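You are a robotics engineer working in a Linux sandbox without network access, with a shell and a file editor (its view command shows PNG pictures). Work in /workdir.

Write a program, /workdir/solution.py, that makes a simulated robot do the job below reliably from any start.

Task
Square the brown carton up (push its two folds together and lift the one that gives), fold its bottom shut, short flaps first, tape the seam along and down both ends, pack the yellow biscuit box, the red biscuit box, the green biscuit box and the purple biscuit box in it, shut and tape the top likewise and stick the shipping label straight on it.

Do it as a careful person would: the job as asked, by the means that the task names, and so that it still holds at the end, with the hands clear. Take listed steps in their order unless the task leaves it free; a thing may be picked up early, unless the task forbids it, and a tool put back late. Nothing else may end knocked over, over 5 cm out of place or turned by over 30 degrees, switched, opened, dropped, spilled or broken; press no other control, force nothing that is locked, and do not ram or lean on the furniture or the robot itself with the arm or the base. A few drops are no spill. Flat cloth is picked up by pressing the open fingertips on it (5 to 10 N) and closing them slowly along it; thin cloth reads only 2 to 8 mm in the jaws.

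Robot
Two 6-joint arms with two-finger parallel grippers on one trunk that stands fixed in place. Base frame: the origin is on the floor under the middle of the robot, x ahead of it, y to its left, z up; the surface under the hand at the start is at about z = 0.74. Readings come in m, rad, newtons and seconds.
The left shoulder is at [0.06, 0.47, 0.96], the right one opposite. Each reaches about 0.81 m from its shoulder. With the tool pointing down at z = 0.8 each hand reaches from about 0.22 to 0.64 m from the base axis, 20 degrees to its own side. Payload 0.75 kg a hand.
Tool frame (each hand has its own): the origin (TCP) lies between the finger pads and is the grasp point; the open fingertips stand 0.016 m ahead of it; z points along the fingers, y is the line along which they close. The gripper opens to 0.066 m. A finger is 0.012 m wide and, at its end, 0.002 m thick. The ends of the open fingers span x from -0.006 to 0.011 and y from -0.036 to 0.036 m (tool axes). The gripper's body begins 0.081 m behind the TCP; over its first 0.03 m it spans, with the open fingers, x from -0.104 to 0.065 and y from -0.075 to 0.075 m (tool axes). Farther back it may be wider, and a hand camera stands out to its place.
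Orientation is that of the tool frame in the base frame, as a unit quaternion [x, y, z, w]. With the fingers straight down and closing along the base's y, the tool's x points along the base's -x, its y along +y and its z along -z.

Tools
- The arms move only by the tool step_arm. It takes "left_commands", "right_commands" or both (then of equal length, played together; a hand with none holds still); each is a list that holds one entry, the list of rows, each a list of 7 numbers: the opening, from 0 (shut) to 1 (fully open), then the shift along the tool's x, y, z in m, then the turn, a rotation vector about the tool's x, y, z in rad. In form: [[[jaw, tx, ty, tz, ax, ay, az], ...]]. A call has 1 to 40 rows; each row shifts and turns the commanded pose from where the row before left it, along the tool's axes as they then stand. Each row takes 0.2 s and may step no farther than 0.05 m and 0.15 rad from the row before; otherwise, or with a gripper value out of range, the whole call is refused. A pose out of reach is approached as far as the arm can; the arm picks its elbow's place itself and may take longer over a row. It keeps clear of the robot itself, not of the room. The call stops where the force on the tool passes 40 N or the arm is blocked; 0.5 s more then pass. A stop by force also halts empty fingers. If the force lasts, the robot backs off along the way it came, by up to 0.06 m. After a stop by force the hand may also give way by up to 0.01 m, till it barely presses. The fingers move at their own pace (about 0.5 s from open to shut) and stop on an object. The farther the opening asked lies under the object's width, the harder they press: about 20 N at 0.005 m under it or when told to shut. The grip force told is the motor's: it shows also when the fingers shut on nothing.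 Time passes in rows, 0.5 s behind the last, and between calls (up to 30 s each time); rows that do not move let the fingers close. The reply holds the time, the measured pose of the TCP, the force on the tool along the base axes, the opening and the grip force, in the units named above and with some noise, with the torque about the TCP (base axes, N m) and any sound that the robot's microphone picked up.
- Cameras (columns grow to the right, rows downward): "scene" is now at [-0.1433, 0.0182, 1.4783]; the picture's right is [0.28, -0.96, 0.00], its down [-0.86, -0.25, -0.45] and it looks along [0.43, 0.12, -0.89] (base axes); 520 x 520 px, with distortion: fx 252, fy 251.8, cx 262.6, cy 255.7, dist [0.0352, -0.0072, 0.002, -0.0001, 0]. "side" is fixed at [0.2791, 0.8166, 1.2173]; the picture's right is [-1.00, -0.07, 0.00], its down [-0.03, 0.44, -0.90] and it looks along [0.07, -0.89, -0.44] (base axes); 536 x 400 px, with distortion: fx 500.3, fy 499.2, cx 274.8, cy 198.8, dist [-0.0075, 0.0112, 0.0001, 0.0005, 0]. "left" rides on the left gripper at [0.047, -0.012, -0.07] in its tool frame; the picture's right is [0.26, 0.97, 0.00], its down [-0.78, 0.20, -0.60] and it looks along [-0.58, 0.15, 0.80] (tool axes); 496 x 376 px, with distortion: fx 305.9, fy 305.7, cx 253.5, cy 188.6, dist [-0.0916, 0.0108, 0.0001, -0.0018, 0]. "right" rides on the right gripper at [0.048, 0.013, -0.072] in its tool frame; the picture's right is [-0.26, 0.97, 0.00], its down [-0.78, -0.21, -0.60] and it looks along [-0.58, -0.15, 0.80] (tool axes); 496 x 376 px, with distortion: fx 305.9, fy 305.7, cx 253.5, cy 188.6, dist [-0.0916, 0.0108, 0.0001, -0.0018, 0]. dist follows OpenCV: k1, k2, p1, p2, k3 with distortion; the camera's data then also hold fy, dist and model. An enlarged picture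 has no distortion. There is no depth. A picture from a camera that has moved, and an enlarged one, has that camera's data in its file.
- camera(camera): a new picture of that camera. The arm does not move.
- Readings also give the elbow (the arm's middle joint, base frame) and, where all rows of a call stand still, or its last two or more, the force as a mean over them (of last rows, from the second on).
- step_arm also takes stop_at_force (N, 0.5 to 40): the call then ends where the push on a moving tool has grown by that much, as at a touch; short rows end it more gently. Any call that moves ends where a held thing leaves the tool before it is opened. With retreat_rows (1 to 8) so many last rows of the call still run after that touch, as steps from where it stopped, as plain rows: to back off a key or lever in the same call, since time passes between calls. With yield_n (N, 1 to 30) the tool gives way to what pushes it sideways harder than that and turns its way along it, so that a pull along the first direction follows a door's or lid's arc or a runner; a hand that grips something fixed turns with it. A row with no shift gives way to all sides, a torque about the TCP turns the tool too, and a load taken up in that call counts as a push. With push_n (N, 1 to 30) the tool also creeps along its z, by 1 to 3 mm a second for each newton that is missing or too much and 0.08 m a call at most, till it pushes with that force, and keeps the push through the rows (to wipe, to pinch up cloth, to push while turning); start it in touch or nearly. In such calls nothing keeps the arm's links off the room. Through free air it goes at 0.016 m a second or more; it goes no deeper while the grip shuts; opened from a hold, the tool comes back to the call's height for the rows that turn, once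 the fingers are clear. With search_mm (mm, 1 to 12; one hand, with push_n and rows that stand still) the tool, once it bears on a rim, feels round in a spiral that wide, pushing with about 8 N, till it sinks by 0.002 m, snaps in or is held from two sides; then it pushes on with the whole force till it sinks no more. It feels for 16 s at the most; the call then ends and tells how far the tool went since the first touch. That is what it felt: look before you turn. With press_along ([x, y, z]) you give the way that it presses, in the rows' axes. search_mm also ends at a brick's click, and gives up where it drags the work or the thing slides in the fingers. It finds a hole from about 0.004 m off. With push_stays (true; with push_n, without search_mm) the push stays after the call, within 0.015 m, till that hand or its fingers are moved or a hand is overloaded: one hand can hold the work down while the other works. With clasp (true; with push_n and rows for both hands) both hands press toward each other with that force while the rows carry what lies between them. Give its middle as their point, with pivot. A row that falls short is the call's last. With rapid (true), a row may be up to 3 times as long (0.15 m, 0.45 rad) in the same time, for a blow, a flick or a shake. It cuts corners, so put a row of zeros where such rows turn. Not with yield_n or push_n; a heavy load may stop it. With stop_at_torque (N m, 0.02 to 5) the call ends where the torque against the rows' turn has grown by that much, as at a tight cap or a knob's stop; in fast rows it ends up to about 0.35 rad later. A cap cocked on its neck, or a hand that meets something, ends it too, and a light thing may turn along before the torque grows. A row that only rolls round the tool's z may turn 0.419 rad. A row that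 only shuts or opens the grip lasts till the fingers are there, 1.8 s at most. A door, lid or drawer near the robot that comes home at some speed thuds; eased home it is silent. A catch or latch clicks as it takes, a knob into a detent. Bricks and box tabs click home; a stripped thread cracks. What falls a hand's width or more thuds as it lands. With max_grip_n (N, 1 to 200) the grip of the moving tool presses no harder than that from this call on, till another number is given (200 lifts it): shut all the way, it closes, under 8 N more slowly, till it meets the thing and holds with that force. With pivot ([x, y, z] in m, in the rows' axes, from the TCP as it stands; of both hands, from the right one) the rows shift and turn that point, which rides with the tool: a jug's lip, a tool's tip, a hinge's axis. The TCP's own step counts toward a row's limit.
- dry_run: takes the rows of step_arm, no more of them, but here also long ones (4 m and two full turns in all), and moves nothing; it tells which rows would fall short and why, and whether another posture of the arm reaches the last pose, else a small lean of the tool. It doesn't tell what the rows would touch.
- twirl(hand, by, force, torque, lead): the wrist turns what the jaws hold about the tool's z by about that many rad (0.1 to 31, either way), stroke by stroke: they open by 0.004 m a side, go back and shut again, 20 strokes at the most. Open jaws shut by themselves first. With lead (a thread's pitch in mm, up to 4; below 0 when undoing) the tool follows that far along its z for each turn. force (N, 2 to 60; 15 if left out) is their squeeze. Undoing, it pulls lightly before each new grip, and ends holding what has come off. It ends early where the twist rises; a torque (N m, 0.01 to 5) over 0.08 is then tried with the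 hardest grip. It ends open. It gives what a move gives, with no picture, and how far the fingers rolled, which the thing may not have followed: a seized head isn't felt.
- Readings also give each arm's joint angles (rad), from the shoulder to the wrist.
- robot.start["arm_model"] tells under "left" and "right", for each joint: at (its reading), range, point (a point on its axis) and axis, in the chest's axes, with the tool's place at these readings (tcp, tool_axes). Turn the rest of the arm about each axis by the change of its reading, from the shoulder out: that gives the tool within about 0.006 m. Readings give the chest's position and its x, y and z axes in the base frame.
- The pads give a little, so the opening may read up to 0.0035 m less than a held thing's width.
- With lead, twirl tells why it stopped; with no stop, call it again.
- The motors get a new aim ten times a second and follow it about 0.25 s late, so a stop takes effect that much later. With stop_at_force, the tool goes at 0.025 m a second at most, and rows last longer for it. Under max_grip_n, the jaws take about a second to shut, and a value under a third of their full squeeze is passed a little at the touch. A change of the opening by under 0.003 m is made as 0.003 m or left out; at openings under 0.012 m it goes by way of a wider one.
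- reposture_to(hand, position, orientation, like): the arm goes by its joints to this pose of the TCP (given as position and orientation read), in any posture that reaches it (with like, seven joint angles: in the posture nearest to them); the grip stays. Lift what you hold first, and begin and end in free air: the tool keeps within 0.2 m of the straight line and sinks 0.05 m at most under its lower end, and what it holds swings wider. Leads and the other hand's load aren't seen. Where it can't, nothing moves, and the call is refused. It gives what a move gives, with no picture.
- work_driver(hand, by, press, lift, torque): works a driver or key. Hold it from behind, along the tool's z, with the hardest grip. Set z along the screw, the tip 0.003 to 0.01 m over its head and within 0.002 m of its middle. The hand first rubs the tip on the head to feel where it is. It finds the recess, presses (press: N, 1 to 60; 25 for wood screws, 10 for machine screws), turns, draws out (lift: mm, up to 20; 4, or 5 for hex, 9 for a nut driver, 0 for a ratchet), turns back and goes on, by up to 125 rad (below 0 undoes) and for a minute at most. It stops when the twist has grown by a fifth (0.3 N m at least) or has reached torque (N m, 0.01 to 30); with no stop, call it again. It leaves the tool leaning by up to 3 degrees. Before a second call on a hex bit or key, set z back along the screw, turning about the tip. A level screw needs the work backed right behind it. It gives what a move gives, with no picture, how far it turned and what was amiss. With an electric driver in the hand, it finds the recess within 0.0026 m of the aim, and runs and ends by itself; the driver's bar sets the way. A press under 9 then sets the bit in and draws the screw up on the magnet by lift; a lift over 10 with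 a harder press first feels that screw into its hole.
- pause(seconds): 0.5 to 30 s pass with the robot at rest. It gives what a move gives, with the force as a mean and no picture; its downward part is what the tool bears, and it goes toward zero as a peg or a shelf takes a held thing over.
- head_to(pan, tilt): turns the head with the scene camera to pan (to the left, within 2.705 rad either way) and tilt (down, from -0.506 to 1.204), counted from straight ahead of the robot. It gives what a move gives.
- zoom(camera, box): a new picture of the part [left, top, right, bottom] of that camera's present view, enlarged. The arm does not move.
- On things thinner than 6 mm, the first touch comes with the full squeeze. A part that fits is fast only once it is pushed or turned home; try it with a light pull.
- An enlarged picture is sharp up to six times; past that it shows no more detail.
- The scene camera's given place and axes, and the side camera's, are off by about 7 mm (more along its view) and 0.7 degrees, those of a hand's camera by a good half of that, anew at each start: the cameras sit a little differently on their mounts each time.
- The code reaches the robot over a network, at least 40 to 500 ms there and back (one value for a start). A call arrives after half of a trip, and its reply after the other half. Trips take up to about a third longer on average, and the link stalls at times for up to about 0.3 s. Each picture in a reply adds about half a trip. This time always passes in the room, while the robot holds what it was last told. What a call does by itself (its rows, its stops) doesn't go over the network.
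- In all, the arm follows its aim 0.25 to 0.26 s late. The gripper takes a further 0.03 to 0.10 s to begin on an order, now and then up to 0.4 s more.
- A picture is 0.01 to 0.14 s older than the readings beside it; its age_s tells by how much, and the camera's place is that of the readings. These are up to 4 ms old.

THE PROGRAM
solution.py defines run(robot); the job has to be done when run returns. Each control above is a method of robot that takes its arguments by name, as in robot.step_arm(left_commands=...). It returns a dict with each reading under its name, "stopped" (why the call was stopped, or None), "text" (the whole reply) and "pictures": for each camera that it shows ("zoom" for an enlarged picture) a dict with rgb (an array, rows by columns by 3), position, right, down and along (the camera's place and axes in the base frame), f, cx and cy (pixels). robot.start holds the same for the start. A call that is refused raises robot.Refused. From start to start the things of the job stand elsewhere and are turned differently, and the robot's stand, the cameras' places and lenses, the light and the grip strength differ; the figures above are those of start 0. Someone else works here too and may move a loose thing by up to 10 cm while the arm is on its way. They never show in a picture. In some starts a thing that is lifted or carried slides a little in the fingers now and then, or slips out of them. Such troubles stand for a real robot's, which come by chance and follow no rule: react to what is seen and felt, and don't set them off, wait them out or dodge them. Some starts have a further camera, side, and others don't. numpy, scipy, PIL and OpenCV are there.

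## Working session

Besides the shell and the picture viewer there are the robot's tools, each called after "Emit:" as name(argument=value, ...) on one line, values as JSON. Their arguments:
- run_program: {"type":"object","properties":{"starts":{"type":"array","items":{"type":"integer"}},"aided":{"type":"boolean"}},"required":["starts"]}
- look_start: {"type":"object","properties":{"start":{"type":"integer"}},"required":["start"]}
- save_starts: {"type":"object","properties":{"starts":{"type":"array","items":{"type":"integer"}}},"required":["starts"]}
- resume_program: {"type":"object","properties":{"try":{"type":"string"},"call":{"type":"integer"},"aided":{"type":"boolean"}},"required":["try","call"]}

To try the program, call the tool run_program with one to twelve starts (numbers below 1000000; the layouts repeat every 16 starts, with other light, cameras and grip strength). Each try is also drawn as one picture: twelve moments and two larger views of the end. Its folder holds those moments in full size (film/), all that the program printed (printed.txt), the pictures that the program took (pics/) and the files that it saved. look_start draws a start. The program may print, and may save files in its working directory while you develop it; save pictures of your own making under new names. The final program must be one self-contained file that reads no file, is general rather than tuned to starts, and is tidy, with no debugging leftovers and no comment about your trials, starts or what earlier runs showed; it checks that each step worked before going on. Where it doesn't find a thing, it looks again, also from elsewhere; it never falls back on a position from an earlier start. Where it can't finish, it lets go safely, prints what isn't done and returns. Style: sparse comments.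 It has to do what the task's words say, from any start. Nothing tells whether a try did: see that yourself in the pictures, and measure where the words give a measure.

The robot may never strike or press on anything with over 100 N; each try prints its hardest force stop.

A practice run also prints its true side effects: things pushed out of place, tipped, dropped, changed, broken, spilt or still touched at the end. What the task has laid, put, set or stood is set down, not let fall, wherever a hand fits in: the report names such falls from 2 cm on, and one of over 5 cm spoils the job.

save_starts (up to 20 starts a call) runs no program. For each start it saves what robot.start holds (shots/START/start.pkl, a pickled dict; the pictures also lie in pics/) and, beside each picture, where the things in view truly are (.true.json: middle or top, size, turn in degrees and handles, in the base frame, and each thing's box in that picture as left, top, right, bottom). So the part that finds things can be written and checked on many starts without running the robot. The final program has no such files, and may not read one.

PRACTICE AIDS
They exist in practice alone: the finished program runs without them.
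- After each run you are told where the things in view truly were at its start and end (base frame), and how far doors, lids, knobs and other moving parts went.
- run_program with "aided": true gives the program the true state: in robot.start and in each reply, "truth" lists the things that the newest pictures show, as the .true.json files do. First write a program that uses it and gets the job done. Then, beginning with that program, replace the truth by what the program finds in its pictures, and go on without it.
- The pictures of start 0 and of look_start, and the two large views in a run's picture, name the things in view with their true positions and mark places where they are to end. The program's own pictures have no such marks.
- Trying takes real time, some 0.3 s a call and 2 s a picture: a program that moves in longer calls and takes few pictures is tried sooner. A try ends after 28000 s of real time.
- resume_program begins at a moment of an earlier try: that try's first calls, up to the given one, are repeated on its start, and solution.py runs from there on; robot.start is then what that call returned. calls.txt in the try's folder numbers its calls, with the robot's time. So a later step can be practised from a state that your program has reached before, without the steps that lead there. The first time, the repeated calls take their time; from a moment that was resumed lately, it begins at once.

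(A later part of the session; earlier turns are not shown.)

```bash
cd /workdir; cat src/job.py
```

```text
NOSE = np.array([0.243, 0, -0.029])
GRIP, SWING = 0.011, 41
UPSIDE_DOWN, RIGHT_WAY_UP = TABLE + WALL + FLAP, TABLE + WALL + 0.0015
GUN_WEIGHT = 3.6 * Z
# The end walls' angle, the tilt that keeps the left one off the hand, and the squeeze that the creases need.
SQUARING = ((6, 0, 8), (7.5, 0, 20), (13, 0, 19), (20, 0, 13), (30, 0, 12), (45, 0, 11), (60, 0, 9),
            (75, 3, 8), (90, 8, 7), (105, 15, 6.5), (120, 25, 6), (137, 36, 6.5))
# Ways to take a box: tilt, side tilt, yaw, offset along it and which end is which.
PACKING = ranked(lambda tilt, side, yaw, offset, end: abs(tilt - 18) + 1.2 * abs(side) + 1.2 * abs(yaw) - 600 * offset,
                 (18, 10, 25), (0, -8, 8, -15, 15), (0, -10, 10), (0.018, 0.011), (0, 180))
FETCHING = ranked(lambda tilt, side, yaw, offset, end: 0.3 * abs(tilt - 15) + 1.2 * abs(side) + 1.2 * abs(yaw) + 300 * abs(offset),
                  (15, 0, 25, 35), (0, -10, 10, -20, 20), (0, -12, 12), (0, -0.02, 0.02), (0, 180))
# Ways to set the fingertips on a box: lean, its heading from the hand's shoulder, spin and offset along the box.
TOUCHING = ranked(lambda lean, heading, spin, offset: lean + 0.1 * abs(heading) + 0.03 * abs(spin) + 400 * abs(offset),
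                  (8, 20, 32, 44), (0, -40, 40, -80, 80), (0, -45, 45, -90, 90, 180), (0, -0.02, 0.02))


def leaning(outward, forward=0.0):
    """Fingers down and closing along y, the wrist leant to the left and toward the robot."""
    return turn(Y, -forward) @ turn(X, -outward) @ DOWN


def inward(s, pitch):
    """Fingers pointing in from the left (s = 1) or right end, closing across, the camera block on top."""
    return aim([0, -s * cos(pitch), -sin(pitch)], -s * X)


def upright(R):
    return R if R[2, 0] < 0 else R @ turn(Z, 180)


def gun_grip(swing):
    """The tool in the frame of the gun, which has swung by this much from the fingers' line."""
    return frame(aim([cos(swing), 0, sin(swing)], Y), [GRIP, 0, 0]) @ frame(None, [-0.004, 0, -0.012])


def carrying(lean):
    return frame(turn(Z, 25) @ leaning(0, lean), [0.34, -0.43, 1.13])


def gun_at(C, H, y, z, lean, x=0.0):
    """The hand with grip H on the gun whose roller is at (x, y, z), leaning further where the arm would be at full stretch."""
    for lean in range(lean, lean - 12, -2):
        G = np.column_stack([[0, -sin(lean), -cos(lean)], [0, cos(lean), -sin(lean)], X])
        T = C @ frame(G, np.array([x, y, z]) - G @ ROLLER) @ H
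        if np.linalg.norm(at(T, -WRIST * Z) - SHOULDER["right"]) < 0.598:
            break
    return T


def body(C, flaps=0.0):
    """The standing carton as a block, with this much of its flaps above C."""
    return part(C, [0, 0, (TABLE - C[2, 3] + flaps) / 2], [2 * WIDE + 0.006, 2 * LONG + 0.006, C[2, 3] - TABLE + flaps])


def squeeze(T, force):
    """Both hands' push toward each other along the y of T."""
    return {hand: -s * force * T[:3, 1] for hand, s in SIGNS}


def above_end(C):
    return lambda s, up, tilt: C @ tip_at([0.005, s * (LONG + 0.0015), up], leaning(0, tilt))


def pincer(pitch, yaw, depth):
    """Fingertips at the origin, closing up and down."""
    R = turn(Z, yaw) @ aim([cos(pitch), 0, -sin(pitch)], Z)
    return tip_at(depth * unit(R[:, 2] * [1, 1, 0]), R)


def dabber(L, x, z):
    return L @ tip_at([x, 0, z], upright(aim([-cos(60), 0, -sin(60)], Y)))


def hold(grip):
    """A box in the tool's frame once it has lined up with the pads."""
    B = inv(grip)
    return frame(aim(B[:3, 2] * [1, 0, 1], np.sign(B[1, 1]) * Y), B[:3, 3] * [1, 0, 1])


def descent(T):
    """The way down to a box, from higher up if it lies on another."""
    return [shifted(T, 0.07 * Z - 0.02 * T[:3, 2] if T[2, 3] < TABLE + 0.06 else 0.14 * Z), shifted(T, 0.025 * Z), T]


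def has_room(hand, T, others, spare=0.012):
    return (max(map(slack, postures(hand, T)), default=-1) > 0.04 and gap(hand_points(T, 1), others) > 0.004
            and gap(at(T, BODY), others) > spare and best_posture(hand, descent(T))[0] > 0.04)


def grips(box, others, ways, spare=0.012):
    """The hands that can take a box, each with its pose in the box's frame, best first."""
    hands = sorted(HANDS, key=lambda h: np.linalg.norm(box.T[:3, 3] - SHOULDER[h]))
    for tilt, side, yaw, offset, end in ways:
        depth = 0.0135 + 0.0002 * abs(side)
        grip = frame(turn(Z, end)) @ tip_at([offset, 0, box.half[2] - depth], turn(Z, yaw) @ turn(X, side) @ leaning(0, tilt))
        yield from ((hand, grip) for hand in hands if has_room(hand, box.T @ grip, others, spare))


def drawing(T, way):
    """The fingertips' way onto a box, along with it and off it."""
    back = 0.01 * Z - 0.07 * T[:3, 2]
    return [shifted(T, d) for d in (back, 0.008 * Z, 0.5 * way, way, way + back)]


def can_draw(hand, T, way, others):
    path = drawing(T, way)
    return (all(max(map(slack, postures(hand, P)), default=-1) > 0.04 for P in path)
            and all(gap(hand_points(P, 0), others) > 0.008 and gap(at(P, BODY), others) > 0.014 for P in path)
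            and best_posture(hand, path)[0] > 0.04)


def touches(box, others):
    """The hands that can set their shut fingertips on a box, each with its pose, best first."""
    for (lean, heading, spin, offset), hand in product(TOUCHING, HANDS):
        P = at(box.T, [offset, 0, box.half[2]])
        x, y, _ = P - SHOULDER[hand]
        T = tip_at(P, turn(Z, degrees(atan2(y, x)) + heading) @ leaning(0, lean) @ turn(Z, spin))
        if can_draw(hand, T, 0 * Z, others):
            yield hand, T


class Moves:
    """The hands' movements; with a rehearsal for a rig, they are only thought through."""

    def __init__(self, rig, sight):
        self.rig, self.sight, self.grip, self.notch, self.plans = rig, sight, gun_grip(SWING), 0.0005, {}

    def trial(self, floor):
        trial = copy.copy(self)
        trial.rig = Rehearsal(self.rig, floor)
        trial.sight = Foresight(trial.rig, self.sight)
        return trial

    def rating(self, step, choice, floor=0.0):
        """How much room a step leaves, less something for each box in its way; no lower than floor."""
        trial = self.trial(floor)
        try:
            step(trial, *choice)
        except Failed:
            return floor
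        return trial.rig.rating - 0.1 * len(trial.rig.in_the_way)

    def choose(self, step, choices):
        """The choice with the best rating, and that rating; early ones are preferred."""
        best, merit, handicap = None, self.rig.floor, 0.0
        for choice in choices:
            handicap += 0.006 * (merit > 0.2)
            if merit + handicap >= 0.9:
                break
            value = self.rating(step, choice, merit + handicap) - handicap
            if value > merit + 1e-6:
                best, merit = choice, value
        self.note(f"rated {step.__name__} {merit:.2f}", best)
        if best is None:
            raise Failed("the hands have no room for it")
        return best, merit

    def plan(self, step, choices):
        """Choose, but keep to an earlier plan as long as it holds."""
        key = step.__qualname__, len(choices)
        choice, promise = self.plans.get(key, (None, 0))
        least = max(0.4, promise - 0.15, self.rig.floor)
        if not (choice and any(all(map(np.allclose, choice, c)) for c in choices) and self.rating(step, choice, least) > least):
            self.plans[key] = self.choose(step, choices)
        return self.plans[key][0]

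    def perform(self, step, choices):
        return step(self, *self.choose(step, choices)[0])

    def both(self, pose, *steps, **options):
        """Play pose(s, *step) with the left hand (s = 1) and the right."""
        return self.rig.move(*[[pose(s, *np.atleast_1d(step)) for step in steps] for _, s in SIGNS], **options)

    def enter_both(self, pose, *steps):
        for hand, s in SIGNS:
            self.rig.enter(hand, [pose(s, *np.atleast_1d(step)) for step in steps])

    def jaws(self, width, rest=1):
        self.rig.move(jaw={h: width for h in HANDS}, rest=rest)

    def pinch_both(self):
        self.jaws(0, rest=2)
        self.note("pinched")
        for hand in HANDS:
            self.rig.check_grip(hand, "flap", 0.001, 0.005)

    def note(self, *what):
        pass

    def lift_off(self, hand):
        self.rig.go(hand, push=np.zeros(3))
        self.rig.go(hand, shifted(self.rig.goal(hand), 0.04 * Z), speed=0.1)

    def drag(self, F, goal, x, bulge):
        """Press two fingertips on the flat carton and slide it to goal."""
        rig, offset = self.rig, {1: 0 * Z, -1: 0 * Z}

        def carton(share):
            return shifted(blend(F, goal, share), bulge * sin(180 * share) * Y)

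        def finger(s, share, up=0.0):
            T = carton(share)
            return tip_at(at(T, [x, 0.095 * s - 0.017, 0.007 + up]) + offset[s], T[:3, :3] @ leaning(6 * s, 6))

        for share in (1, 0.7, 0.4):
            rig.fits(part(carton(share), [0, -WIDE, 0.005], [0.227, 0.325, 0.01]))
        self.jaws(0, rest=0)
        self.enter_both(finger, (0, 0.07), 0, 0.5, 1, (1, 0.07))
        self.both(finger, (0, 0.018), speed=0.08, rest=1)
        rig.settle(*HANDS, within=0.002)
        self.sight.confirm("carton")
        self.both(finger, (0, 0.006), speed=0.03, rest=1)
        rig.feel(*HANDS)
        offset = {s: (rig.tip(hand)[2] - TABLE - 0.007) * Z for hand, s in SIGNS}
        self.both(finger, 0, speed=0.015, push=dict.fromkeys(HANDS, -7 * Z), rest=1)
        wanted = {s: at(finger(s, 1), TIP * Z) - rig.lag(hand) for hand, s in SIGNS}
        self.both(finger, 0.25, 0.5, 0.75, 1, speed=0.05, spin=0.25, rest=1)
        for _ in range(3):
            short = {s: (wanted[s] - rig.tip(hand)) * [1, 1, 0] for hand, s in SIGNS}
            self.note("short", 1000 * short[1][:2], 1000 * short[-1][:2], 1000 * offset[1][2], 1000 * offset[-1][2])
            if max(map(np.linalg.norm, short.values())) < 0.0015:
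                break
            offset = {s: offset[s] + np.clip(short[s], -0.008, 0.008) for s in short}
            self.both(finger, 1, speed=0.03, rest=1)
        offset = {s: offset[s] * Z for s in offset}
        self.both(finger, (1, 0.015), speed=0.05, push=dict.fromkeys(HANDS, 0 * Z))
        self.both(finger, (1, 0.07))

    def square(self, F, start, travel, x, forward):
        """Push the two folds together, lift the right one and take the end walls well past upright; it moves right by travel."""
        rig, table, shut = self.rig, {1: 0.0, -1: 0.0}, start < 10
        # A corner of a leaning fingertip can wedge in the crease; rolling the hand twists it out.
        roll = min(1.5 * forward, 30)
        # The left fingertip jams if it slides on the table, so the carton comes to it and only later moves right.
        aside, still = 0.012 * shut, max(start, 20)

        def fold(s, angle, tilt=0.0, back=0.0, up=0.0, roll=0.0):
            moved = (travel * cos(start) + aside) * (1 - cos(np.clip(angle, still, 90)) / cos(still)) - aside
            y, z = s * back - LONG - moved, table[s] + up + 0.003
            if s > 0:
                R = leaning(max(34, angle - tilt - 45), forward) @ turn(Z, roll)
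                return F @ tip_at([x, y + 2 * LONG * cos(tilt), z + 2 * LONG * sin(tilt) - (0.003 if angle < 30 else 0.0015)], R, -0.0015)
            p = [0, y - 2 * WIDE * cos(angle - tilt), z + 2 * WIDE * sin(angle - tilt) + self.notch]
            return F @ tip_at(p, leaning(-max(14, tilt + 8)), -0.033)

        def tips():
            return np.array([at(inv(F) @ rig.pose(hand), [0, side, TIP]) for hand, side in zip(HANDS, (-0.0015, -0.033))])

        def diagonal(angle):
            return 2 * np.array([0, LONG + WIDE * cos(angle), -WIDE * sin(angle)])

        def beside(s, angle, up):
            return fold(s, angle, 0, 0.012 - s * aside, up)

        def press(angle, tilt, force, up=0.0):
            """Returns by how much the fingertips are nearer to each other than the folds should be."""
            along, down = F[:3, :3] @ turn(X, tilt) @ unit(diagonal(angle)), Z * (tilt > 0)
            push = {"left": -force * along - down - np.interp(angle, (13, 30), (5, 0)) * Z, "right": force * along - down}
            rig.move(fold(1, angle, tilt), fold(-1, angle, tilt, 0, up), speed=0.05, push=push)
            if angle in (30, 75, 137): self.note(f"{angle}")
            return np.linalg.norm(diagonal(angle)) - np.linalg.norm(np.subtract(*tips()))

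        def withdraw(*way):
            self.both(fold, *way, speed=0.04, push=squeeze(F, 0))
            self.both(fold, (way[-1][0], 0, 0.04, 0.05), speed=0.1)
            rig.park()

        def give_up():
            """The left fingertip may be wedged in its fold; it twists out while the right one holds the carton down."""
            press(start, 0, 3)
            rig.move(push=squeeze(F, 0))
            pin = F @ tip_at([0, -0.2, table[-1] + 0.008], leaning(-6), -0.033)
            rig.go("right", [fold(-1, start, 0, 0.012), fold(-1, start, 0, 0.012, 0.025), shifted(pin, 0.03 * Z), pin], speed=0.06)
            rig.go("right", push=-12 * Z, rest=1)
            others = [block for name, block in rig.room.items() if name != "carton"]
            twist = max(30, -30, 15, 0, key=lambda a: gap(hand_points(fold(1, start, 0, 0.02, 0, a), 0), others, False, 0.012))
            rig.go("left", [fold(1, start, 0, back, 0, twist) for back in (0.002, 0.02)], speed=0.03, rest=1)
            self.lift_off("right")
            withdraw((start, 0, 0.02, 0.04))

        length = 0.191 + 0.134 * cos(start) + aside
        rig.fits(part(F, [0, aside / 2 - WIDE * cos(start), 0.005], [0.227, length, 0.01]))
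        rig.move(jaw={"left": 0, "right": 1})
        self.enter_both(beside, (start, 0.1), (start, 0))
        self.both(beside, (start, 0.018), speed=0.08, rest=1)
        rig.settle(*HANDS, within=0.002)
        self.sight.confirm("carton")
        trim = 0.0
        if shut:
            rig.move(beside(1, 0, 0.008), beside(-1, 0, 0.003), speed=0.03, rest=1)
            rig.feel(*HANDS)
            table = dict(zip(table, tips()[:, 2]))
            self.note("felt", 1000 * tips()[:, 2])
            self.both(beside, (start, 0.004), (start, 0), speed=0.03, push={"left": -3 * Z}, rest=1)
            for back in (0.02, 0.017, 0.014, 0.008, 0.002):
                rig.go("right", fold(-1, start, 0, back, trim), speed=0.03, rest=1)
                trim += 0.8 * np.clip(rig.lag("right")[2] - trim, -0.003, 0.003)
        else:
            rig.place(beside(1, start, 0), beside(-1, start, 0), speed=0.03)
        play = press(start, 0, 5, trim)
        for stage in [stage for stage in SQUARING if stage[0] > start + 1]:
            ahead = press(*stage) - play
            self.note("ahead", stage[0], 1000 * ahead)
            if shut and 30 <= stage[0] <= 60 and not -0.55 * (0.334 - np.linalg.norm(diagonal(stage[0]))) < ahead < 0.015:
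                self.notch = np.clip(self.notch - 0.0013 * np.sign(ahead), -0.002, 0.002)
                give_up()
                raise Failed("the carton did not open")
< truncated lines 311-474 >
...s weight has swung it to the fingers' near side."""
        over = SWING + 26
        for _ in range(4):
            self.rig.go("right", [carrying(over), carrying(SWING)], speed=0.1, spin=0.4, rest=2)
            self.grip = self.grip_on_gun(gun_grip(10), (-30, -5, 15, 31))
            if self.short_of_swing() < 2 or over == 88:
                break
            over = min(over + 0.8 * self.short_of_swing() + 1, 88)
        self.note("swung")
        if self.short_of_swing() > 12:
            raise Failed("the tape gun is jammed in the fingers")

    def short_of_swing(self):
        return SWING - degrees(atan2(self.grip[0, 0], self.grip[0, 2]))

    def return_gun(self, G):
        """Lean the gun forward, stand it on its nose and lay it down."""
        rig = self.rig
        way = self.gun_way(G, ((55, SWING + 32), (50, SWING + 20), (45, 45), (40, 25), (30, 12), (20, 8), (10, 8), (0, 8)))
        high = shifted(way[0], 0.11 * Z)
        rig.go("right", [frame(G[:3, :3] @ leaning(0, SWING), high[:3, 3]), high], speed=0.1, spin=0.4, rest=2)
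        self.note("swung back")
        rig.go("right", way[0], speed=0.08, rest=1)
        rig.load["right"] = gun_blocks(inv(way[-1]) @ G)[:1]
        self.note("nose")
        rig.go("right", way[:4], speed=0.08, spin=0.4, push=GUN_WEIGHT / 2, rest=1)
        self.note("half")
        rig.go("right", way[4:], speed=0.08, push=np.zeros(3), rest=1)
        self.note("laid")
        rig.move(jaw={"right": 0.8}, rest=1)
        rig.load["right"] = []
        rig.room.update(zip(GUN_PIECES, gun_blocks(G)))
        rig.go("right", shifted(rig.goal("right"), 0.13 * Z))

    def hold_aside(self, C, pitch=36, yaw=55, roll=0):
        """Pin the carton down by its near edge, clear of the seam."""
        rig = self.rig
        path = [C @ tip_at([-0.042, 0.02, z], upright(turn(Z, yaw) @ inward(1, pitch)) @ turn(Z, roll)) for z in (0.04, 0.008, 0.003)]
        self.lift_off("left")
        rig.move(jaw={"left": 0})
        rig.enter("left", path)
        rig.settle("left", within=0.002)
        rig.go("left", path[1], speed=0.05)
        rig.go("left", path[2], push=-22 * Z, rest=1)
        self.note("pinned")

    def grip_on_gun(self, grip, swings=(0,)):
        self.rig.check_grip("right", "tape gun", 0.017, 0.03)
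        H = self.sight.held_gun(grip, swings)
        self.rig.load["right"] = gun_blocks(inv(H))
        return H

    def roll(self, C, H, *steps, **options):
        self.rig.go("right", [gun_at(C, H, *step) for step in steps], **{"speed": 0.04, "rest": 1, **options})
        self.note(f"{np.round(steps[-1], 3)}")

    def poise(self, C, *steps, **options):
        """Carry the gun through free air, see how it hangs and set its roller right; returns the grip."""
        H = self.grip
        self.rig.go("right", [gun_at(C, H, *step) for step in steps], **{"speed": 0.1, "spin": 0.5, "rest": 1, **options})
        H = self.grip = self.grip_on_gun(H)
        self.rig.place(right=gun_at(C, H, *steps[-1]), speed=0.06, within=0.002)
        self.note(f"poised {steps[-1]}")
        return H

    def roll_to(self, C, H, y, z, lean, x, height):
        """Roll along an end wall from where the pressed roller is seen to be until it is at this height."""
        seen = at(inv(C) @ self.rig.pose("right") @ inv(self.sight.held_gun(H)), ROLLER)[2]
        z += height - np.clip(seen, z - 0.022, z + 0.006)
        self.roll(C, H, (y, z, lean, x))
        return z

    def tack(self, C):
        H = self.poise(C, (-0.16, 0.07, -12), (-0.04, 0.045, -10))
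        self.roll(C, H, (-0.025, 0.03, -10), (-0.025, 0.016, -8, 0.002))
        self.roll(C, H, (-0.025, 0.012, -8, 0.002), push=-4 * Z)
        self.roll(C, H, (-0.085, 0.012, -8, 0.004))
        self.roll(C, H, (-0.085, 0.03, -10), push=GUN_WEIGHT)
        self.roll(C, H, (-0.15, 0.09, -20), speed=0.08)

    def strip(self, C):
        """Lay one strip up the left end, along the seam and down the right end, and cut it; returns whether it ran unbroken."""
        rig, along, heard = self.rig, C[:3, 1], []
        self.grip = self.grip_on_gun(self.grip)
        if self.short_of_swing() > 5:
            self.swing_gun()
            self.poise(C, (-0.16, 0.09, -20))
        self.poise(C, (0, 0.07, -20), (0.145, 0.05, -20))
        H = self.poise(C, (0.145, 0, -15), (0.135, -0.034, -8, 0.004), speed=0.06)
        self.roll(C, H, *[(y, -0.034, lean, 0.004) for y, lean in ((0.1, -4), (0.08, 0), (0.06, 3))])
        rig.listen()
        z = self.roll_to(C, H, 0.06, -0.034, 3, 0.005, -0.008)
        heard.append(rig.listen())
        if "rip" not in heard[0]:
            self.roll(C, H, (0.1, z, -4, 0.005), (0.052, z, 3, 0.005))
            heard[0] += rig.listen()
        H = self.poise(C, (0.115, z, -6), (0.12, 0.03, -8), (0.1, 0.035, -8), speed=0.05)
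        self.roll(C, H, (0.092, 0.028, -6, 0.002), (0.092, 0.012, -4, 0.002), push=-6 * Z)
        self.roll(C, H, (-0.09, 0.012, -10, 0.005))
        self.roll(C, H, (-0.095, 0.028, -15), push=GUN_WEIGHT)
        heard.append(rig.listen())
        self.poise(C, (-0.105, 0.038, -40), (-0.112, 0.038, -60), (-0.122, 0.034, -80))
        H = self.poise(C, (-0.13, 0.022, -80), (-0.13, -0.006, -80, -0.003), speed=0.06)
        y, push = -0.115, {"right": GUN_WEIGHT + 6 * along, "left": -22 * Z - 4 * along}
        for _ in range(4):
            rig.move(right=gun_at(C, H, y, -0.006, -80, -0.003), push=push, speed=0.04, rest=1)
            self.note(f"bear {y:.3f}")
            ahead = -rig.lag("right") @ along
            if ahead < 0.003:
                break
            y += ahead
        z = self.roll_to(C, H, y, -0.006, -80, -0.005, -0.034)
        heard.append(rig.listen())
        rig.move(right=gun_at(C, H, y - 0.025, z + 0.002, -80), push={"right": GUN_WEIGHT, "left": -22 * Z}, speed=0.04)
        self.roll(C, H, (-0.2, 0.03, -55), speed=0.08)
        self.roll(C, H, (-0.17, 0.09, -25), speed=0.1)
        return all("rip" in sounds and "snap" not in sounds for sounds in heard)

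    def slide(self, C, goal, pitch=9):
        """Clasp the end walls between the open fingertips and slide the carton to goal."""
        def clasp(s, share, back=0.0, up=0.0):
            return blend(C, goal, share) @ tip_at([0.018, s * (LONG + 0.002 + back), up - 0.016], upright(inward(s, pitch)))

        self.jaws(0.9, rest=0)
        self.enter_both(clasp, (0, 0.03, 0.08), (0, 0.02), 0, 0.5, 1, (1, 0.03, 0.06))
        self.sight.confirm("carton")
        self.both(clasp, (0, 0.02), speed=0.1, rest=1)
        self.rig.settle(*HANDS, within=0.002)
        self.both(clasp, 0, speed=0.04, push=squeeze(C, 10), rest=1)
        for share in (0.5, 1):
            self.rig.fits(body(blend(C, goal, share)))
        self.both(clasp, 0.25, 0.5, 0.75, 1, speed=0.08, spin=0.3, push=squeeze(goal, 10), rest=1)
        self.both(clasp, (1, 0.02), speed=0.05, push=squeeze(goal, 0))
        self.both(clasp, (1, 0.04, 0.03))

    def lay_down(self, C, x, pitch, spare):
        """Clasp the end walls between three fingertips and tip the carton onto its far wall, its middle at x and spare above the table."""
        def carton(share, up=0.0):
            z = TABLE + up + (WIDE + 0.0035) * sin(90 * share) + (WALL / 2 + FLAP) * cos(90 * share)
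            return flat(C[0, 3] + share * (x - C[0, 3]), C[1, 3], z, yaw_of(C)) @ frame(turn(Y, 90 * share))

        def clasp(s, share, back=0.0, up=0.0):
            B = carton(share, up)
            R = C[:3, :3] @ turn(Y, 0 if s > 0 else 90 * share - 45) @ upright(inward(s, pitch))
            return tip_at(at(B, [-0.054 if s > 0 else -0.041, s * (LONG + 0.002 + back), 0.005]), R)

        roll = [(v, 0, min(0.008, 0.04 * v, spare + 0.04 * (1 - v))) for v in np.linspace(0, 1, 11)]
        self.rig.move(jaw={"left": 0, "right": 0.75})
        self.enter_both(clasp, (0, 0.03, 0.06), (0, 0.02), *roll, (1, 0.03, 0.06))
        self.sight.confirm("carton")
        self.both(clasp, (0, 0.02), speed=0.1, rest=1)
        self.rig.settle(*HANDS, within=0.002)
        self.both(clasp, 0, speed=0.04, push=squeeze(C, 11), rest=1)
        self.note("clasped")
        for share in (0.3, 0.6, 1):
            self.rig.fits(part(carton(share), [0, 0, -FLAP / 2], [0.14, 0.206, WALL + FLAP]))
        self.both(clasp, *roll[1:], speed=0.08, spin=0.4, rest=1)
        self.note("rolled")
        self.both(clasp, (1, 0.02, spare), speed=0.05, push=squeeze(C, 0))
        self.both(clasp, (1, 0.04, 0.08))

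    def pick(self, name, hand, grip):
        rig, box = self.rig, self.rig.room[name]
        way = descent(box.T @ grip)
        self.rig.park(OTHER[hand])
        rig.go(hand, jaw=1.0)
        rig.enter(hand, way)
        self.sight.confirm(name, 0.012)
        rig.place(**{hand: way[1]}, speed=0.1)
        box = self.sight.between_fingers(hand, box)
        way = descent(box.T @ grip)
        del rig.room[name], self.sight.seen[name]
        rig.go(hand, way[1:], speed=0.05, rest=1)
        rig.go(hand, jaw=0, rest=1)
        self.note(f"gripped {name}")
        rig.check_grip(hand, f"{name} box", 2 * box.half[1] - 0.006, 2 * box.half[1] + 0.004)
        rig.load[hand], self.taken_at = [Block(hold(grip), 2 * box.half, name)], box.T @ inv(hold(grip))
        rig.go(hand, way[::-1], speed=0.1)

    def put_down(self, hand, T):
        """Set the held box down with the hand at T."""
        rig, (box,) = self.rig, self.rig.load[hand]
        way = descent(shifted(T, 0.002 * Z))
        rig.enter(hand, way)
        rig.settle(hand, within=0.002)
        rig.check_grip(hand, f"{box.colour} box", 0.025, 0.055)
        rig.go(hand, way, speed=0.08, rest=1)
        rig.go(hand, jaw=1.0, rest=1)
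        rig.load[hand] = []
        rig.go(hand, way[::-1], speed=0.1)

    def draw_box(self, name, hand, T, way):
        """Press the shut fingertips on a box and draw it over the table."""
        rig, box, path = self.rig, self.rig.room[name], drawing(T, way)
        rig.park(OTHER[hand])
        rig.go(hand, jaw=0)
        rig.enter(hand, path)
        del rig.room[name]
        rig.place(**{hand: path[1]}, speed=0.08, within=0.002)
        rig.feel(hand)
        rig.go(hand, push=-6 * Z, rest=1)
        rig.go(hand, shifted(rig.goal(hand), way), speed=0.04, rest=1)
        self.note("drawn")
        rig.go(hand, push=0 * Z)
        rig.go(hand, [shifted(T, way + 0.01 * Z), path[-1]], speed=0.08)
        rig.room[name] = Block(shifted(box.T, way), 2 * box.half, name)
        self.sight.last[name][:2] += way[:2]
        rig.park(hand)

    def put_in(self, hand, C, ys, floor, lean):
        """Lower the held box at the first of ys, slide it through the others and let go."""
        rig, (box,) = self.rig, self.rig.load[hand]

        def held(y, up=0.0):
            R = C[:3, :3] @ turn(Z, 60 * y) @ turn(X, 400 * y) @ leaning(0, lean)
            P = box.points() @ R.T
            middle = at(C, [0.017, y, 0]) - (R @ box.T[:3, 3] @ C[:3, 0]) * C[:3, 0] - TIP * (R[:, 2] @ C[:3, 1]) * C[:3, 1]
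            return frame(R, [*middle[:2], TABLE + floor + 0.003 + up - P[:, 2].min()])

        def shaft(y):
            inner = np.clip(y, -0.03, 0.03)
            return [held(inner, 0.18 - floor), held(inner, 0.06), held(y, 0.02), held(y)]

        way = shaft(ys[0]) + [held(y) for y in ys[1:]]
        rig.enter(hand, way)
        rig.settle(hand, within=0.002)
        rig.check_grip(hand, f"{box.colour} box", 0.025, 0.055)
        if floor > 0.02:
            rig.place(**{hand: way[:3]}, speed=0.08)
        rig.go(hand, way[2 * (floor > 0.02):], speed=0.08, rest=1)
        self.note("down")
        rig.go(hand, jaw=(2 * box.half[1] + 0.0107) / 0.066, rest=1)
        rig.load[hand] = []
        rig.go(hand, shaft(ys[-1])[::-1], speed=0.1)

    def peel(self, L, pitch, yaw):
        """Pinch the label's free end and lift it off the feeder."""
        rig = self.rig
        way = [L @ flat(-0.033 - back, 0, up, 0) @ pincer(pitch, yaw, depth) for back, up, depth in
               ((0, 0.005, -0.035), (0, 0.005, 0), (0.01, 0.022, 0), (0.03, 0.07, 0))]
        rig.go("left", jaw=0.45)
        rig.room["shut carton"] = rig.room["carton"]
        rig.enter("left", way)
        self.sight.confirm("feeder")
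        rig.room.pop("label", None)
        rig.settle("left")
        rig.go("left", way[1], speed=0.05, rest=1)
        self.label_yaw = yaw
        rig.go("left", jaw=0, rest=2)
        rig.go("left", way[2:], speed=0.035, rest=1)
        del rig.room["shut carton"]
        self.note("peeled")

    def lay_label(self, goal, yaw, slope, roll):
        """Lower the label about its far end, pin that down with the right hand and let go."""
        rig, aimed, clear = self.rig, goal, 0.015 + 0.03 * abs(sin(roll))

        def hanging(T, rise, up):
            return T @ frame(turn(X, roll) @ turn(Y, rise), [0.045, 0, up]) @ frame(None, [-0.045, 0, 0])

        def pinch(rise, up=0.0, back=0.0):
            T = hanging(aimed, rise, up) @ frame(turn(Y, slope - rise), [-0.033, 0, 0]) @ pincer(0, yaw, 0)
            return shifted(T, -back * unit(T[:3, 2] * [1, 1, 0]))

        def far_end(L):
            """Where it will lie; its width steers it more than its length."""
            return flat(*at(L, 0.045 * X)[:2], 0, yaw_of(L) + 0.75 * wrap(yaw_of(L @ frame(turn(Z, 90))) - 90 - yaw_of(L)))

        droop = slope + 7
        rig.rate(body(self.C, 0.003).gap(hand_points(pinch(7), 0)) / 0.005, "left hand and carton")
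        rig.enter("left", [pinch(droop, clear), pinch(7), pinch(7, 0.06, 0.09)])
        for gain in (1, 0.6):
            rig.place(left=pinch(droop, clear))
            try:
                seen = self.sight.loose_label(hanging(goal, droop, clear), 0.004, 4, 4)
            except Failed:
                if self.sight.on_feeder():
                    raise
                break
            aimed = blend(aimed, far_end(goal) @ inv(far_end(seen)) @ aimed, gain)
        rig.go("right", jaw=0.45)
        rig.enter("right", [dabber(goal, 0.06, 0.06), dabber(goal, 0.028, 0)])
        rig.place(left=pinch(droop, clear))
        self.label_yaw = None
        rig.go("left", [pinch(rise) for rise in np.linspace(droop, 7, 5)], speed=0.03, rest=1)
        self.note("laid")
        rig.place(right=dabber(goal, 0.028, 0.015), speed=0.1)
        rig.go("right", dabber(goal, 0.028, 0), speed=0.03, push=-6 * Z, rest=2)
        rig.go("left", pinch(7, 0.003), jaw=0.15, rest=1)
        rig.go("left", pinch(7, 0.006, 0.03), speed=0.03, rest=1)
        rig.go("left", pinch(7, 0.06, 0.09), speed=0.1)
        self.rig.park("left")
        for along in (0.0, -0.03):
            rig.go("right", shifted(rig.goal("right"), 0.012 * Z), speed=0.05, push=np.zeros(3))
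            rig.place(right=dabber(goal, along, 0.012), speed=0.06, within=0.002)
            rig.go("right", dabber(goal, along, 0), speed=0.03, push=-6 * Z, rest=2)
        rig.go("right", shifted(rig.goal("right"), 0.05 * Z), speed=0.05, push=np.zeros(3))
```

```bash
cd /workdir; sed -n 308,478p src/job.py
```

```text
                self.notch = np.clip(self.notch - 0.0013 * np.sign(ahead), -0.002, 0.002)
                give_up()
                raise Failed("the carton did not open")
        rig.pause(6)
        for stage in ((120, 21, 4), (105, 11, 2), (90, 3, 0)):
            press(*stage)
        rig.fits(part(F, [0, -travel * cos(start), 0.07], [0.227, 0.21, 0.14]))
        withdraw((88, 0, 0.002, 0.002, roll), (82, 0, 0.006, 0.002, roll), (78, 0, 0.03, 0.002))
        return F @ frame(None, [0, -travel * cos(start), 0])

    def stand(self, K, C, pitch=41):
        """Take the lying carton by the short flaps at its near end and stand it with that end up."""
        rig = self.rig
        end = C @ frame(np.column_stack([Y, X, -Z]), [0, 0, -WALL / 2])
        R = aim([0, -cos(pitch), sin(pitch)], X)
        R = R if R[1, 0] < 0 else R @ turn(Z, 180)

        def carton(share, up):
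            T = blend(K, end, share)
            if up:
                T[2, 3] = TABLE + up + (end[2, 3] - TABLE) * sin(90 * share) + 0.07 * cos(90 * share) + 0.02 * sin(180 * share)
            return T

        def pinch(s, share, back=0.0, up=0.0):
            return carton(share, up) @ tip_at(np.array([s * (LONG + 0.0015), 0.0022 * (pitch - 36), -0.094]) - back * R[:, 2], R)

        way = [(v, 0, 0.012) for v in np.linspace(0, 1, 12)] + [(1,)]
        self.jaws(0.7, rest=0)
        self.enter_both(pinch, (0, 0.06, 0.07), (0, 0.042), (0,), *way)
        self.sight.confirm("carton")
        self.both(pinch, (0, 0.042), rest=1)
        rig.settle(*HANDS, within=0.002)
        self.both(pinch, (0,), speed=0.06, rest=1)
        self.pinch_both()
        for share in np.linspace(0, 1, 6):
            rig.fits(part(carton(share, 0.012), [0, 0, (end[2, 3] - TABLE - 0.1135) / 2], [0.206, 0.14, end[2, 3] - TABLE + 0.1135]))
        self.both(pinch, *way[:-1], speed=0.1)
        self.both(pinch, (1,), speed=0.03, rest=1)
        self.jaws(0.6, rest=2)
        self.both(above_end(C), (0.07, -35), (0.11, -10), speed=0.12)
        rig.park()

    def flare(self, C, start):
        """While the left hand holds the carton down, bend its far flap outward to make room for packing."""
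        rig = self.rig

        def pinch(angle, back=0.0):
            R = upright(inward(-1, 45))
            return C @ frame(turn(Y, angle), [WIDE, 0, 0]) @ tip_at(np.array([0.0015, -0.035, 0.05]) - back * R[:, 2], R)

        bend = [pinch(a) for a in np.linspace(start, 75, 7)]
        grasp = [above_end(C)(1, up, tilt) for up, tilt in ((0.11, -20), (0.048, -20))]
        rig.move(jaw={"left": 0.6, "right": 0.5})
        rig.enter("left", grasp)
        rig.enter("right", [pinch(start, 0.05)] + bend + [pinch(40, 0.05)])
        rig.settle(*HANDS, within=0.002)
        self.sight.confirm("carton")
        rig.move(grasp[1], bend[0], speed=0.06, rest=1)
        self.pinch_both()
        rig.fits(part(C, [0.03, 0, 0.03], [0.2, 0.206, 0.07]))
        rig.move(push={"left": -10 * Z})
        rig.go("right", bend, spin=0.4, rest=1)
        self.note("bent")
        rig.pause(15)
        rig.go("right", [pinch(55), pinch(40)], spin=0.4, rest=1)
        rig.move(jaw={"left": 0.6, "right": 0.4}, push={"left": 0 * Z}, rest=2)
        rig.move(grasp[0], pinch(40, 0.05), speed=0.1)
        rig.park()

    def short_flaps(self, C):
        """Fold both short flaps far in and hold them until their creases have set; returns whether both went all the way."""
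        def finger(s, angle, r=0.046, up=0.0):
            p = [0.013, s * (LONG + 0.0015 - r * sin(angle)), r * cos(angle) - 0.0035 + up]
            return C @ tip_at(p, leaning(s * np.interp(angle, (30, 80, 100, 140), (12.5, 17, 17, 12.5)), 8))

        self.jaws(0, rest=0)
        self.enter_both(finger, (-30, 0.06, 0.06), (-30, 0.06), (90,), (146,))
        self.sight.confirm("carton")
        self.both(finger, (-30, 0.06), rest=1)
        self.rig.settle(*HANDS, within=0.002)
        self.both(finger, (0, 0.054), 30, 55, 80, 100, 120, 140, 150, speed=0.08, rest=1)
        self.note("short over")
        self.rig.pause(30)
        self.rig.pause(20)
        free = all(self.rig.lag(hand)[2] > -0.024 for hand in HANDS)
        self.both(finger, 120, 100, 80, 55, (55, 0.05, 0.07), speed=0.1)
        return free

    def long_flaps(self, C, bent, middle, goal, far=86, rest=45):
        """Pinch the long flaps at opposite ends, slide the carton to middle, bend them to far and slide it on to goal."""
        def carton(share):
            return blend(C, middle, share) if share <= 1 else blend(middle, goal, share - 1)

        def pinch(s, angle, share=1.0, back=0.0, up=0.0):
            R = upright(inward(s, 31.5))
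            angle = max(angle, bent[s])
            T = shifted(carton(share), up * Z) @ frame(turn(Y, s * angle), [-s * WIDE, 0, 0])
            return T @ tip_at(np.array([-s * 0.0015, s * 0.08, 0.045]) - back * R[:, 2], R)

        start = min(bent.values())
        slide = [(0, v, 0, 0.004) for v in np.linspace(0, 1, 5)] + [0]
        bend = list(np.linspace(0, far, 9))
        ease = list(np.linspace(far, rest, 4))
        onward = [(rest, v, 0, 0.003) for v in np.linspace(1, 2, 5)] * (middle is not goal) + [(rest, 2)]
        self.jaws(0.6, rest=0)
        self.enter_both(pinch, (start, 0, 0.06, 0.04), (start, 0, 0.05), (start, 0), (start / 2, 0),
                        *slide, *bend, *ease, *onward, (rest, 2, 0.05))
        self.sight.confirm("carton")
        self.both(pinch, (start, 0, 0.05), rest=1)
        self.rig.settle(*HANDS, within=0.002)
        self.both(pinch, (start, 0), speed=0.08, rest=1)
        self.pinch_both()
        self.both(pinch, (start / 2, 0), (0, 0), spin=0.4)
        for share in (0.5, 1, 1.5, 2):
            self.rig.fits(body(carton(share), 0.05))
        self.both(pinch, *slide, speed=0.08, spin=0.3, rest=1)
        self.note("slid")
        self.both(pinch, *bend, spin=0.4, rest=1)
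        self.note("bent")
        self.rig.pause(25)
        self.both(pinch, *ease, spin=0.4, rest=1)
        self.both(pinch, *onward, speed=0.08, spin=0.3, rest=1)
        self.jaws(0.4)
        self.both(pinch, (rest, 2, 0.05), (rest, 2, 0.06, 0.05), speed=0.1)

    def press_shut(self, C, pitch=35, yaw=0):
        """Press both long flaps flat with the left hand's open fingers."""
        rig = self.rig
        path = [C @ tip_at([0, 0.04, z], upright(turn(Z, yaw) @ inward(1, pitch))) for z in (0.095, 0.074, 0.012, 0.005)]
        rig.move(jaw={"left": 1.0})
        rig.enter("left", path)
        self.sight.confirm("carton")
        rig.place(left=path[1], within=0.002)
        rig.go("left", path[2], speed=0.05, push=-7 * Z)
        rig.move(jaw={"left": 0.65}, rest=1)
        rig.go("left", path[3], push=-18 * Z, rest=1)
        self.note("pressed")

    def gun_way(self, G, steps=((0, 8), (10, 7), (20, 5), (30, 4), (40, 2), (50, 1))):
        """From the grip on the lying gun up an arc about its nose; steps pair its rise with the hand's lean."""
        grip = np.array([GRIP, 0, 0])
        return [G @ frame(leaning(0, lean), NOSE + turn(Y, rise) @ (grip - NOSE) - leaning(0, lean) @ PINCH) for rise, lean in steps]

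    def take_gun(self, G):
        """Lift the gun so that it hangs from the fingers."""
        rig = self.rig
        way = self.gun_way(G)
        rig.move(jaw={"right": 0.7})
        rig.enter("right", [shifted(way[0], 0.12 * Z)] + way)
        rig.place(right=shifted(way[0], 0.04 * Z), within=0.002)
        self.sight.confirm("gun")
        for name in GUN_PIECES:
            rig.room.pop(name, None)
        rig.place(right=way[0], speed=0.08)
        rig.go("right", way[0], jaw=0, rest=2)
        rig.check_grip("right", "tape gun", 0.017, 0.026)
        rig.load["right"] = gun_blocks(inv(way[0]) @ G)[:1]
        del self.sight.seen["gun"]
        rig.go("right", way, speed=0.08, push=GUN_WEIGHT / 2)
        high = [way[-1][0, 3] - 0.06, way[-1][1, 3], 1.06]
        rig.go("right", [frame(G[:3, :3] @ DOWN, high)], speed=0.08, push=GUN_WEIGHT, rest=2)
        self.note("hanging")
        rig.go("right", carrying(25), speed=0.1, spin=0.4)
        self.swing_gun()

    def swing_gun(self):
        """Lean the hand over until the gun's weight has swung it to the fingers' near side."""
        over = SWING + 26
        for _ in range(4):
            self.rig.go("right", [carrying(over), carrying(SWING)], speed=0.1, spin=0.4, rest=2)
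            self.grip = self.grip_on_gun(gun_grip(10), (-30, -5, 15, 31))
```

```bash
cd /workdir; sed -n 1,260p src/plan.py
```

```text
def apart(A, B):
    """The distance between two places of the carton, a degree counting as two millimetres."""
    return np.linalg.norm((A - B)[:2, 3]) + 0.002 * abs(wrap(yaw_of(A) - yaw_of(B)))


def taping_places(C, xs=(), ys=steps(-0.075, 0.015, 0.015), yaws=(30, 24, 36)):
    """Places for the standing carton, beginning with those where the gun is worked most easily."""
    usual = 0.37 if C[2, 3] < UPSIDE_DOWN else 0.32
    xs = xs if len(xs) else usual + steps(-0.012, 0.024, 0.012)
    best = ranked(lambda x, y, yaw: abs(x - usual) + abs(y + 0.03) + 0.002 * abs(yaw - 30), xs, ys, yaws)
    return [(flat(x, y, C[2, 3], yaw),) for x, y, yaw in best]


class Job(Moves):
    """The steps of the job; each looks first, so it can be begun again after a mishap."""

    def __init__(self, rig, sight):
        super().__init__(rig, sight)
        self.C, self.G, self.next, self.flaps, self.creased = None, None, None, OPEN, False
        self.packed, self.top, self.stack, self.needed, self.label_yaw = set(), None, 0.038, [], None

    def prepare(self):
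        """Find the things, and use them to measure the true geometry of both arms."""
        rig, sight = self.rig, self.sight
        rig.room["unknown"] = Block(flat(0.45, 0, TABLE + 0.04, 0), [0.55, 1.4, 0.08])
        self.jaws(1.0, rest=0)
        self.rig.park()
        sight.align_head()
        self.survey()
        del rig.room["unknown"]
        before, middle, shots = dict(sight.seen), at(self.C, [0.09, -0.05, 0.01]), {}
        for hand, s in SIGNS:
            shots[hand] = [sight.shoot(hand, q) for q in sight.lookouts(hand, middle + 0.04 * s * Y)]
            self.rig.park(hand)
        self.survey()
        things = [b for name, parts in sight.seen.items() for a, b in zip(before[name], parts) if apart(a.T, b.T) < 0.01]
        for hand, arm in rig.arms.items():
            sight.align_hand(hand, shots[hand], things, middle)
            arm.goal = pose_for(hand, arm.q)

    def survey(self):
        self.G = self.sight.gun()
        self.sight.label()
        for name in BISCUITS:
            self.sight.biscuit(name)
        self.C, _ = self.sight.unsquared(self.C)
        self.sight.surroundings()

    def look(self, C=None, *flaps):
        self.C, self.flaps = self.sight.standing(self.C if C is None else C, *flaps or [self.flaps])
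        return self.C

    def find_gun(self):
        """Where the gun lies; if it has been moved, so is, for the most part, the place where it belongs."""
        left_at, G = self.sight.seen.get("gun"), self.sight.gun()
        if left_at and apart(left_at[0].T, G) > 0.03:
            self.G = blend(self.G, G, 0.65)
        return G

    def watch(self):
        """Look for the things again that are no longer where they were."""
        finders = {name: partial(self.sight.biscuit, name) for name in BISCUITS} | {"gun": self.find_gun, "feeder": self.sight.label}
        for name, find in finders.items():
            try:
                self.sight.confirm(name, 0.012)
            except (Failed, KeyError):
                with suppress(Failed):
                    find()

    def recover(self):
        """After a mishap: stop pushing, put down what is still held and take the hands away."""
        rig = self.rig
        with suppress(Failed):
            rig.move(push=dict.fromkeys(HANDS, 0 * Z), rest=2)
        rig.room.pop("shut carton", None)
        for hand, arm in rig.arms.items():
            if rig.opening(hand) < 0.012 or arm.jaw > 0:
                rig.load[hand] = []
            with suppress(Failed):
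                if hand == "left" and self.label_yaw is not None:
                    rig.go(hand, jaw=0, rest=3)
                elif not rig.load[hand]:
                    rig.go(hand, jaw=np.clip((rig.opening(hand) + 0.015) / 0.066, 0.3, 1), rest=2)
        for hand in HANDS:
            back = -rig.goal(hand)[:3, 2] * (not rig.load[hand])
            for away in (0.02 * Z + 0.05 * back, 0.05 * Z):
                with suppress(Failed):
                    rig.go(hand, shifted(rig.goal(hand), away), speed=0.08)
        for hand in 2 * sorted(HANDS, key=lambda h: not rig.load[h]):
            with suppress(Failed):
                if rig.load[hand] and rig.load[hand][0].colour:
                    self.put_down(hand, self.taken_at)
                elif rig.load[hand]:
                    rig.enter(hand, carrying(SWING))
                    self.put_gun_back()
                rig.park(hand)

    def around(self, *but):
        return [block for name, block in self.rig.room.items() if name not in but]

    def ways_to_take(self, name, kinds):
        ways = islice(grips(self.rig.room[name], self.around(name), kinds), 20)
        return list(islice((way for way in ways if self.rating(Job.pick, (name, *way)) > 0.05), 8))

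    def make_room(self, *work):
        """Think the work through, and set aside the boxes that stand in its way."""
        for _ in range(len(BISCUITS) + 1):
            trial = self.trial(self.rig.floor)
            for step in work:
                step(trial)
            earlier, self.needed = self.needed, self.needed + trial.rig.swept
            if not trial.rig.in_the_way:
                return
            fixed = self.around(*BISCUITS) + [trial.rig.room["carton"]]
            if not all(self.set_aside(name, fixed, np.vstack(self.needed)) or self.free_box(name)
                       for name in sorted(trial.rig.in_the_way)):
                if not earlier and len(work) == 1:
                    raise Failed("there is no free place for the boxes")
                work, self.needed = work[:1], []

    def set_aside(self, name, fixed, needed):
        """Move a box off the needed points, to where the fixed things leave room to take it again; False if there is no such place."""
        def carry(job, hand, grip, T):
            job.pick(name, hand, grip)
            job.put_down(hand, T)

        box, others = self.sight.biscuit(name), self.around(name)
        ways = self.ways_to_take(name, FETCHING)
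        if not ways:
            return False
        places = ranked(lambda x, y, yaw: np.hypot(x - box.T[0, 3], y - box.T[1, 3]) + 0.001 * abs(yaw),
                        steps(0.24, 0.62, 0.01), steps(round(self.G[1, 3], 2) + 0.03, 0.36, 0.01), (0, -30, 30, -60, 60, 90))
        free = [Block(flat(x, y, box.T[2, 3], yaw), 2 * box.half, name) for x, y, yaw in places]
        free = [there for there in free if gap(there.points(), others, False) > 0.01 and there.gap(needed) > 0.012]
        for onward, there in product((PACKING[:24], FETCHING[:40]), free):
            if apart(there.T, box.T) > 0.02 and any(grips(there, fixed, onward)):
                for (hand, grip), end in product(ways, (0, 180)):
                    T = there.T @ frame(turn(Z, end)) @ inv(hold(grip))
                    if has_room(hand, T, others) and self.rating(carry, (hand, grip, T)) > 0.05:
                        self.note("aside", name, hand, there.T)
                        carry(self, hand, grip, T)
                        self.sight.last[name][:3] = place_of(there.T)
                        self.rig.park(hand)
                        self.sight.biscuit(name)
                        return True
        return False

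    def free_box(self, name):
        """Draw a box that no hand can take toward the nearest place where one can; False if there is none or no need."""
        def moved(way):
            return Block(shifted(box.T, way), 2 * box.half, name)

        def helps(way):
            self.rig.keep_awake()
            return (all(gap(moved(share * way).points(), near, False) > tight for share in steps(0.2, 1.1, 0.15))
                    and all(any(grips(moved(way - short * unit(way)), others, FETCHING[:80])) for short in (0, 0.015)))

        box, others = self.sight.biscuit(name), self.around(name)
        if self.ways_to_take(name, FETCHING):
            return False
        near = self.around(name, "carton") + self.sight.seen["carton"]
        starts, tight = list(islice(touches(box, near), 30)), min(0.004, gap(box.points(), near, False) - 0.001)
        ways = [x * X + y * Y for x, y in ranked(np.hypot, steps(-0.14, 0.14, 0.02), steps(-0.14, 0.14, 0.02))[1:] if starts]
        for share, way, (hand, T) in product((1, 0.6, 0.3), islice(filter(helps, ways), 8), starts):
            if can_draw(hand, T, share * way, near):
                self.note("draw", name, hand, share * way, T[:3, 2])
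                self.draw_box(name, hand, T, share * way)
                self.sight.biscuit(name)
                return True
        return False

    def square_up(self):
        def open_up(job, F):
            usual = np.clip(F[1, 3] + 0.1, 0.02, 0.12)
            ways = ranked(lambda travel, hand: abs(travel - usual) + abs(hand[0]) + 0.002 * hand[1], (0.03, 0.06, 0.09, 0.12),
                          ((0, 0), (-0.025, 0), (-0.025, 15), (-0.025, 21), (-0.025, 27), (-0.035, 27), (-0.03, 30)))
            job.C = job.perform(Job.square, [(F, angle, travel, *hand) for travel, hand in ways])

        def bring(job, goal):
            xs = [x for x in (0, 0.03, 0.06, 0.09) if at(F, [x, -WIDE, 0])[0] > 0.26]
            job.perform(Job.drag, [(F, goal, x, bulge) for bulge in (0, 0.015, 0.03, -0.015) for x in xs])
            job.rig.park()

        def rehearse(job, goal):
            open_up(job, goal)
            if apart(goal, F) > 0.01:
                bring(job, goal)
            job.bottom_up()

        F, angle = self.sight.unsquared(self.C)
        if angle < 10:
            goals = [flat(x, round(F[1, 3], 2) + dy, TABLE, yaw)
                     for x, dy, yaw in product((0.335, 0.32, 0.35, 0.308), steps(-0.06, 0.13, 0.01), (0, -6))]
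            goals.sort(key=lambda T: apart(T, F) + 2 * abs(T[0, 3] - 0.335) + 0.004 * abs(yaw_of(T)))
            goal, = self.plan(rehearse, [(T,) for T in [F] * bool(abs(yaw_of(F)) < 9 and 0.3 < F[0, 3] < 0.36) + goals])
            for _ in range(3):
                if apart(goal, F) > 0.012 or apart(goal, F) > 0.003 and self.rating(rehearse, (F,)) < 0.35:
                    bring(self, goal)
                    F, angle = self.sight.unsquared(goal)
                    self.watch()
        self.C = F
        if angle < 74:
            open_up(self, F)
            self.C, angle = self.sight.unsquared(self.C, 85)
        if angle < 74:
            raise Failed("the carton did not stay open")

    def stand_up(self, bottom, places, then=None):
        """Stand the lying carton at the first place that leaves room for what follows."""
        def stand(job, C, pitch):
            job.next = C
            job.stand(lying_frame(F, angle), C, pitch)
            job.look(C, OPEN)

        def rehearse(job, C, pitch):
            stand(job, C, pitch)
            if then:
                then(job)

        if self.next is not None and self.sight.has_become(standing_parts(self.next)):
            self.look(self.next, OPEN)
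        else:
            F, angle = self.sight.lying(self.C, 85, bottom)
            stand(self, *self.plan(rehearse, [(C, pitch) for C in places for pitch in (41, 35)]))

    def bottom_up(self):
        places = ranked(lambda x, y: abs(x - 0.305) + abs(y + 0.025), (0.29, 0.305, 0.32), steps(-0.085, 0.02, 0.015))
        self.stand_up(OPEN, [flat(x, y, UPSIDE_DOWN, 0) for x, y in places])

    def fold(self):
        """Fold the upper flaps, short ones first, and leave the carton where it can be taped."""
        def bend_at(job, middle):
            job.long_flaps(C, bent, middle, middle)

        def fold_long(job, D):
            job.perform(Job.long_flaps, [(C, bent, D, D), (C, bent, middle, D)])
            job.rig.park()
            job.look(D, AJAR)

        def rehearse(job, D):
            job.C = D
            job.tape_here()
            fold_long(job, D)

        far, _, near, _ = self.flaps
        self.look(None, self.flaps, (far, 85, near, 85), (0, 85, 0, 85), AJAR)
        for _ in range(4):
            if self.creased and min(self.flaps[1::2]) > 76:
                break
            self.creased = self.short_flaps(self.C)
            self.rig.park()
            self.look(None, (far, 85, near, 85), (far, 0, near, 85), (far, 85, near, 0))
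        else:
            raise Failed("the short flaps spring back")
        C, bent = self.C, {s: max(angle, -50) * (abs(angle) > 8) for s, angle in zip((-1, 1), self.flaps[::2])}
        middle, = self.plan(bend_at, taping_places(C, steps(0.29, 0.41, 0.03), steps(-0.1, 0.1, 0.025), (30, 20, 5, -8)))
        fold_long(self, *self.plan(rehearse, taping_places(C)[:30]))
        if min(self.flaps[::2]) < 28:
```

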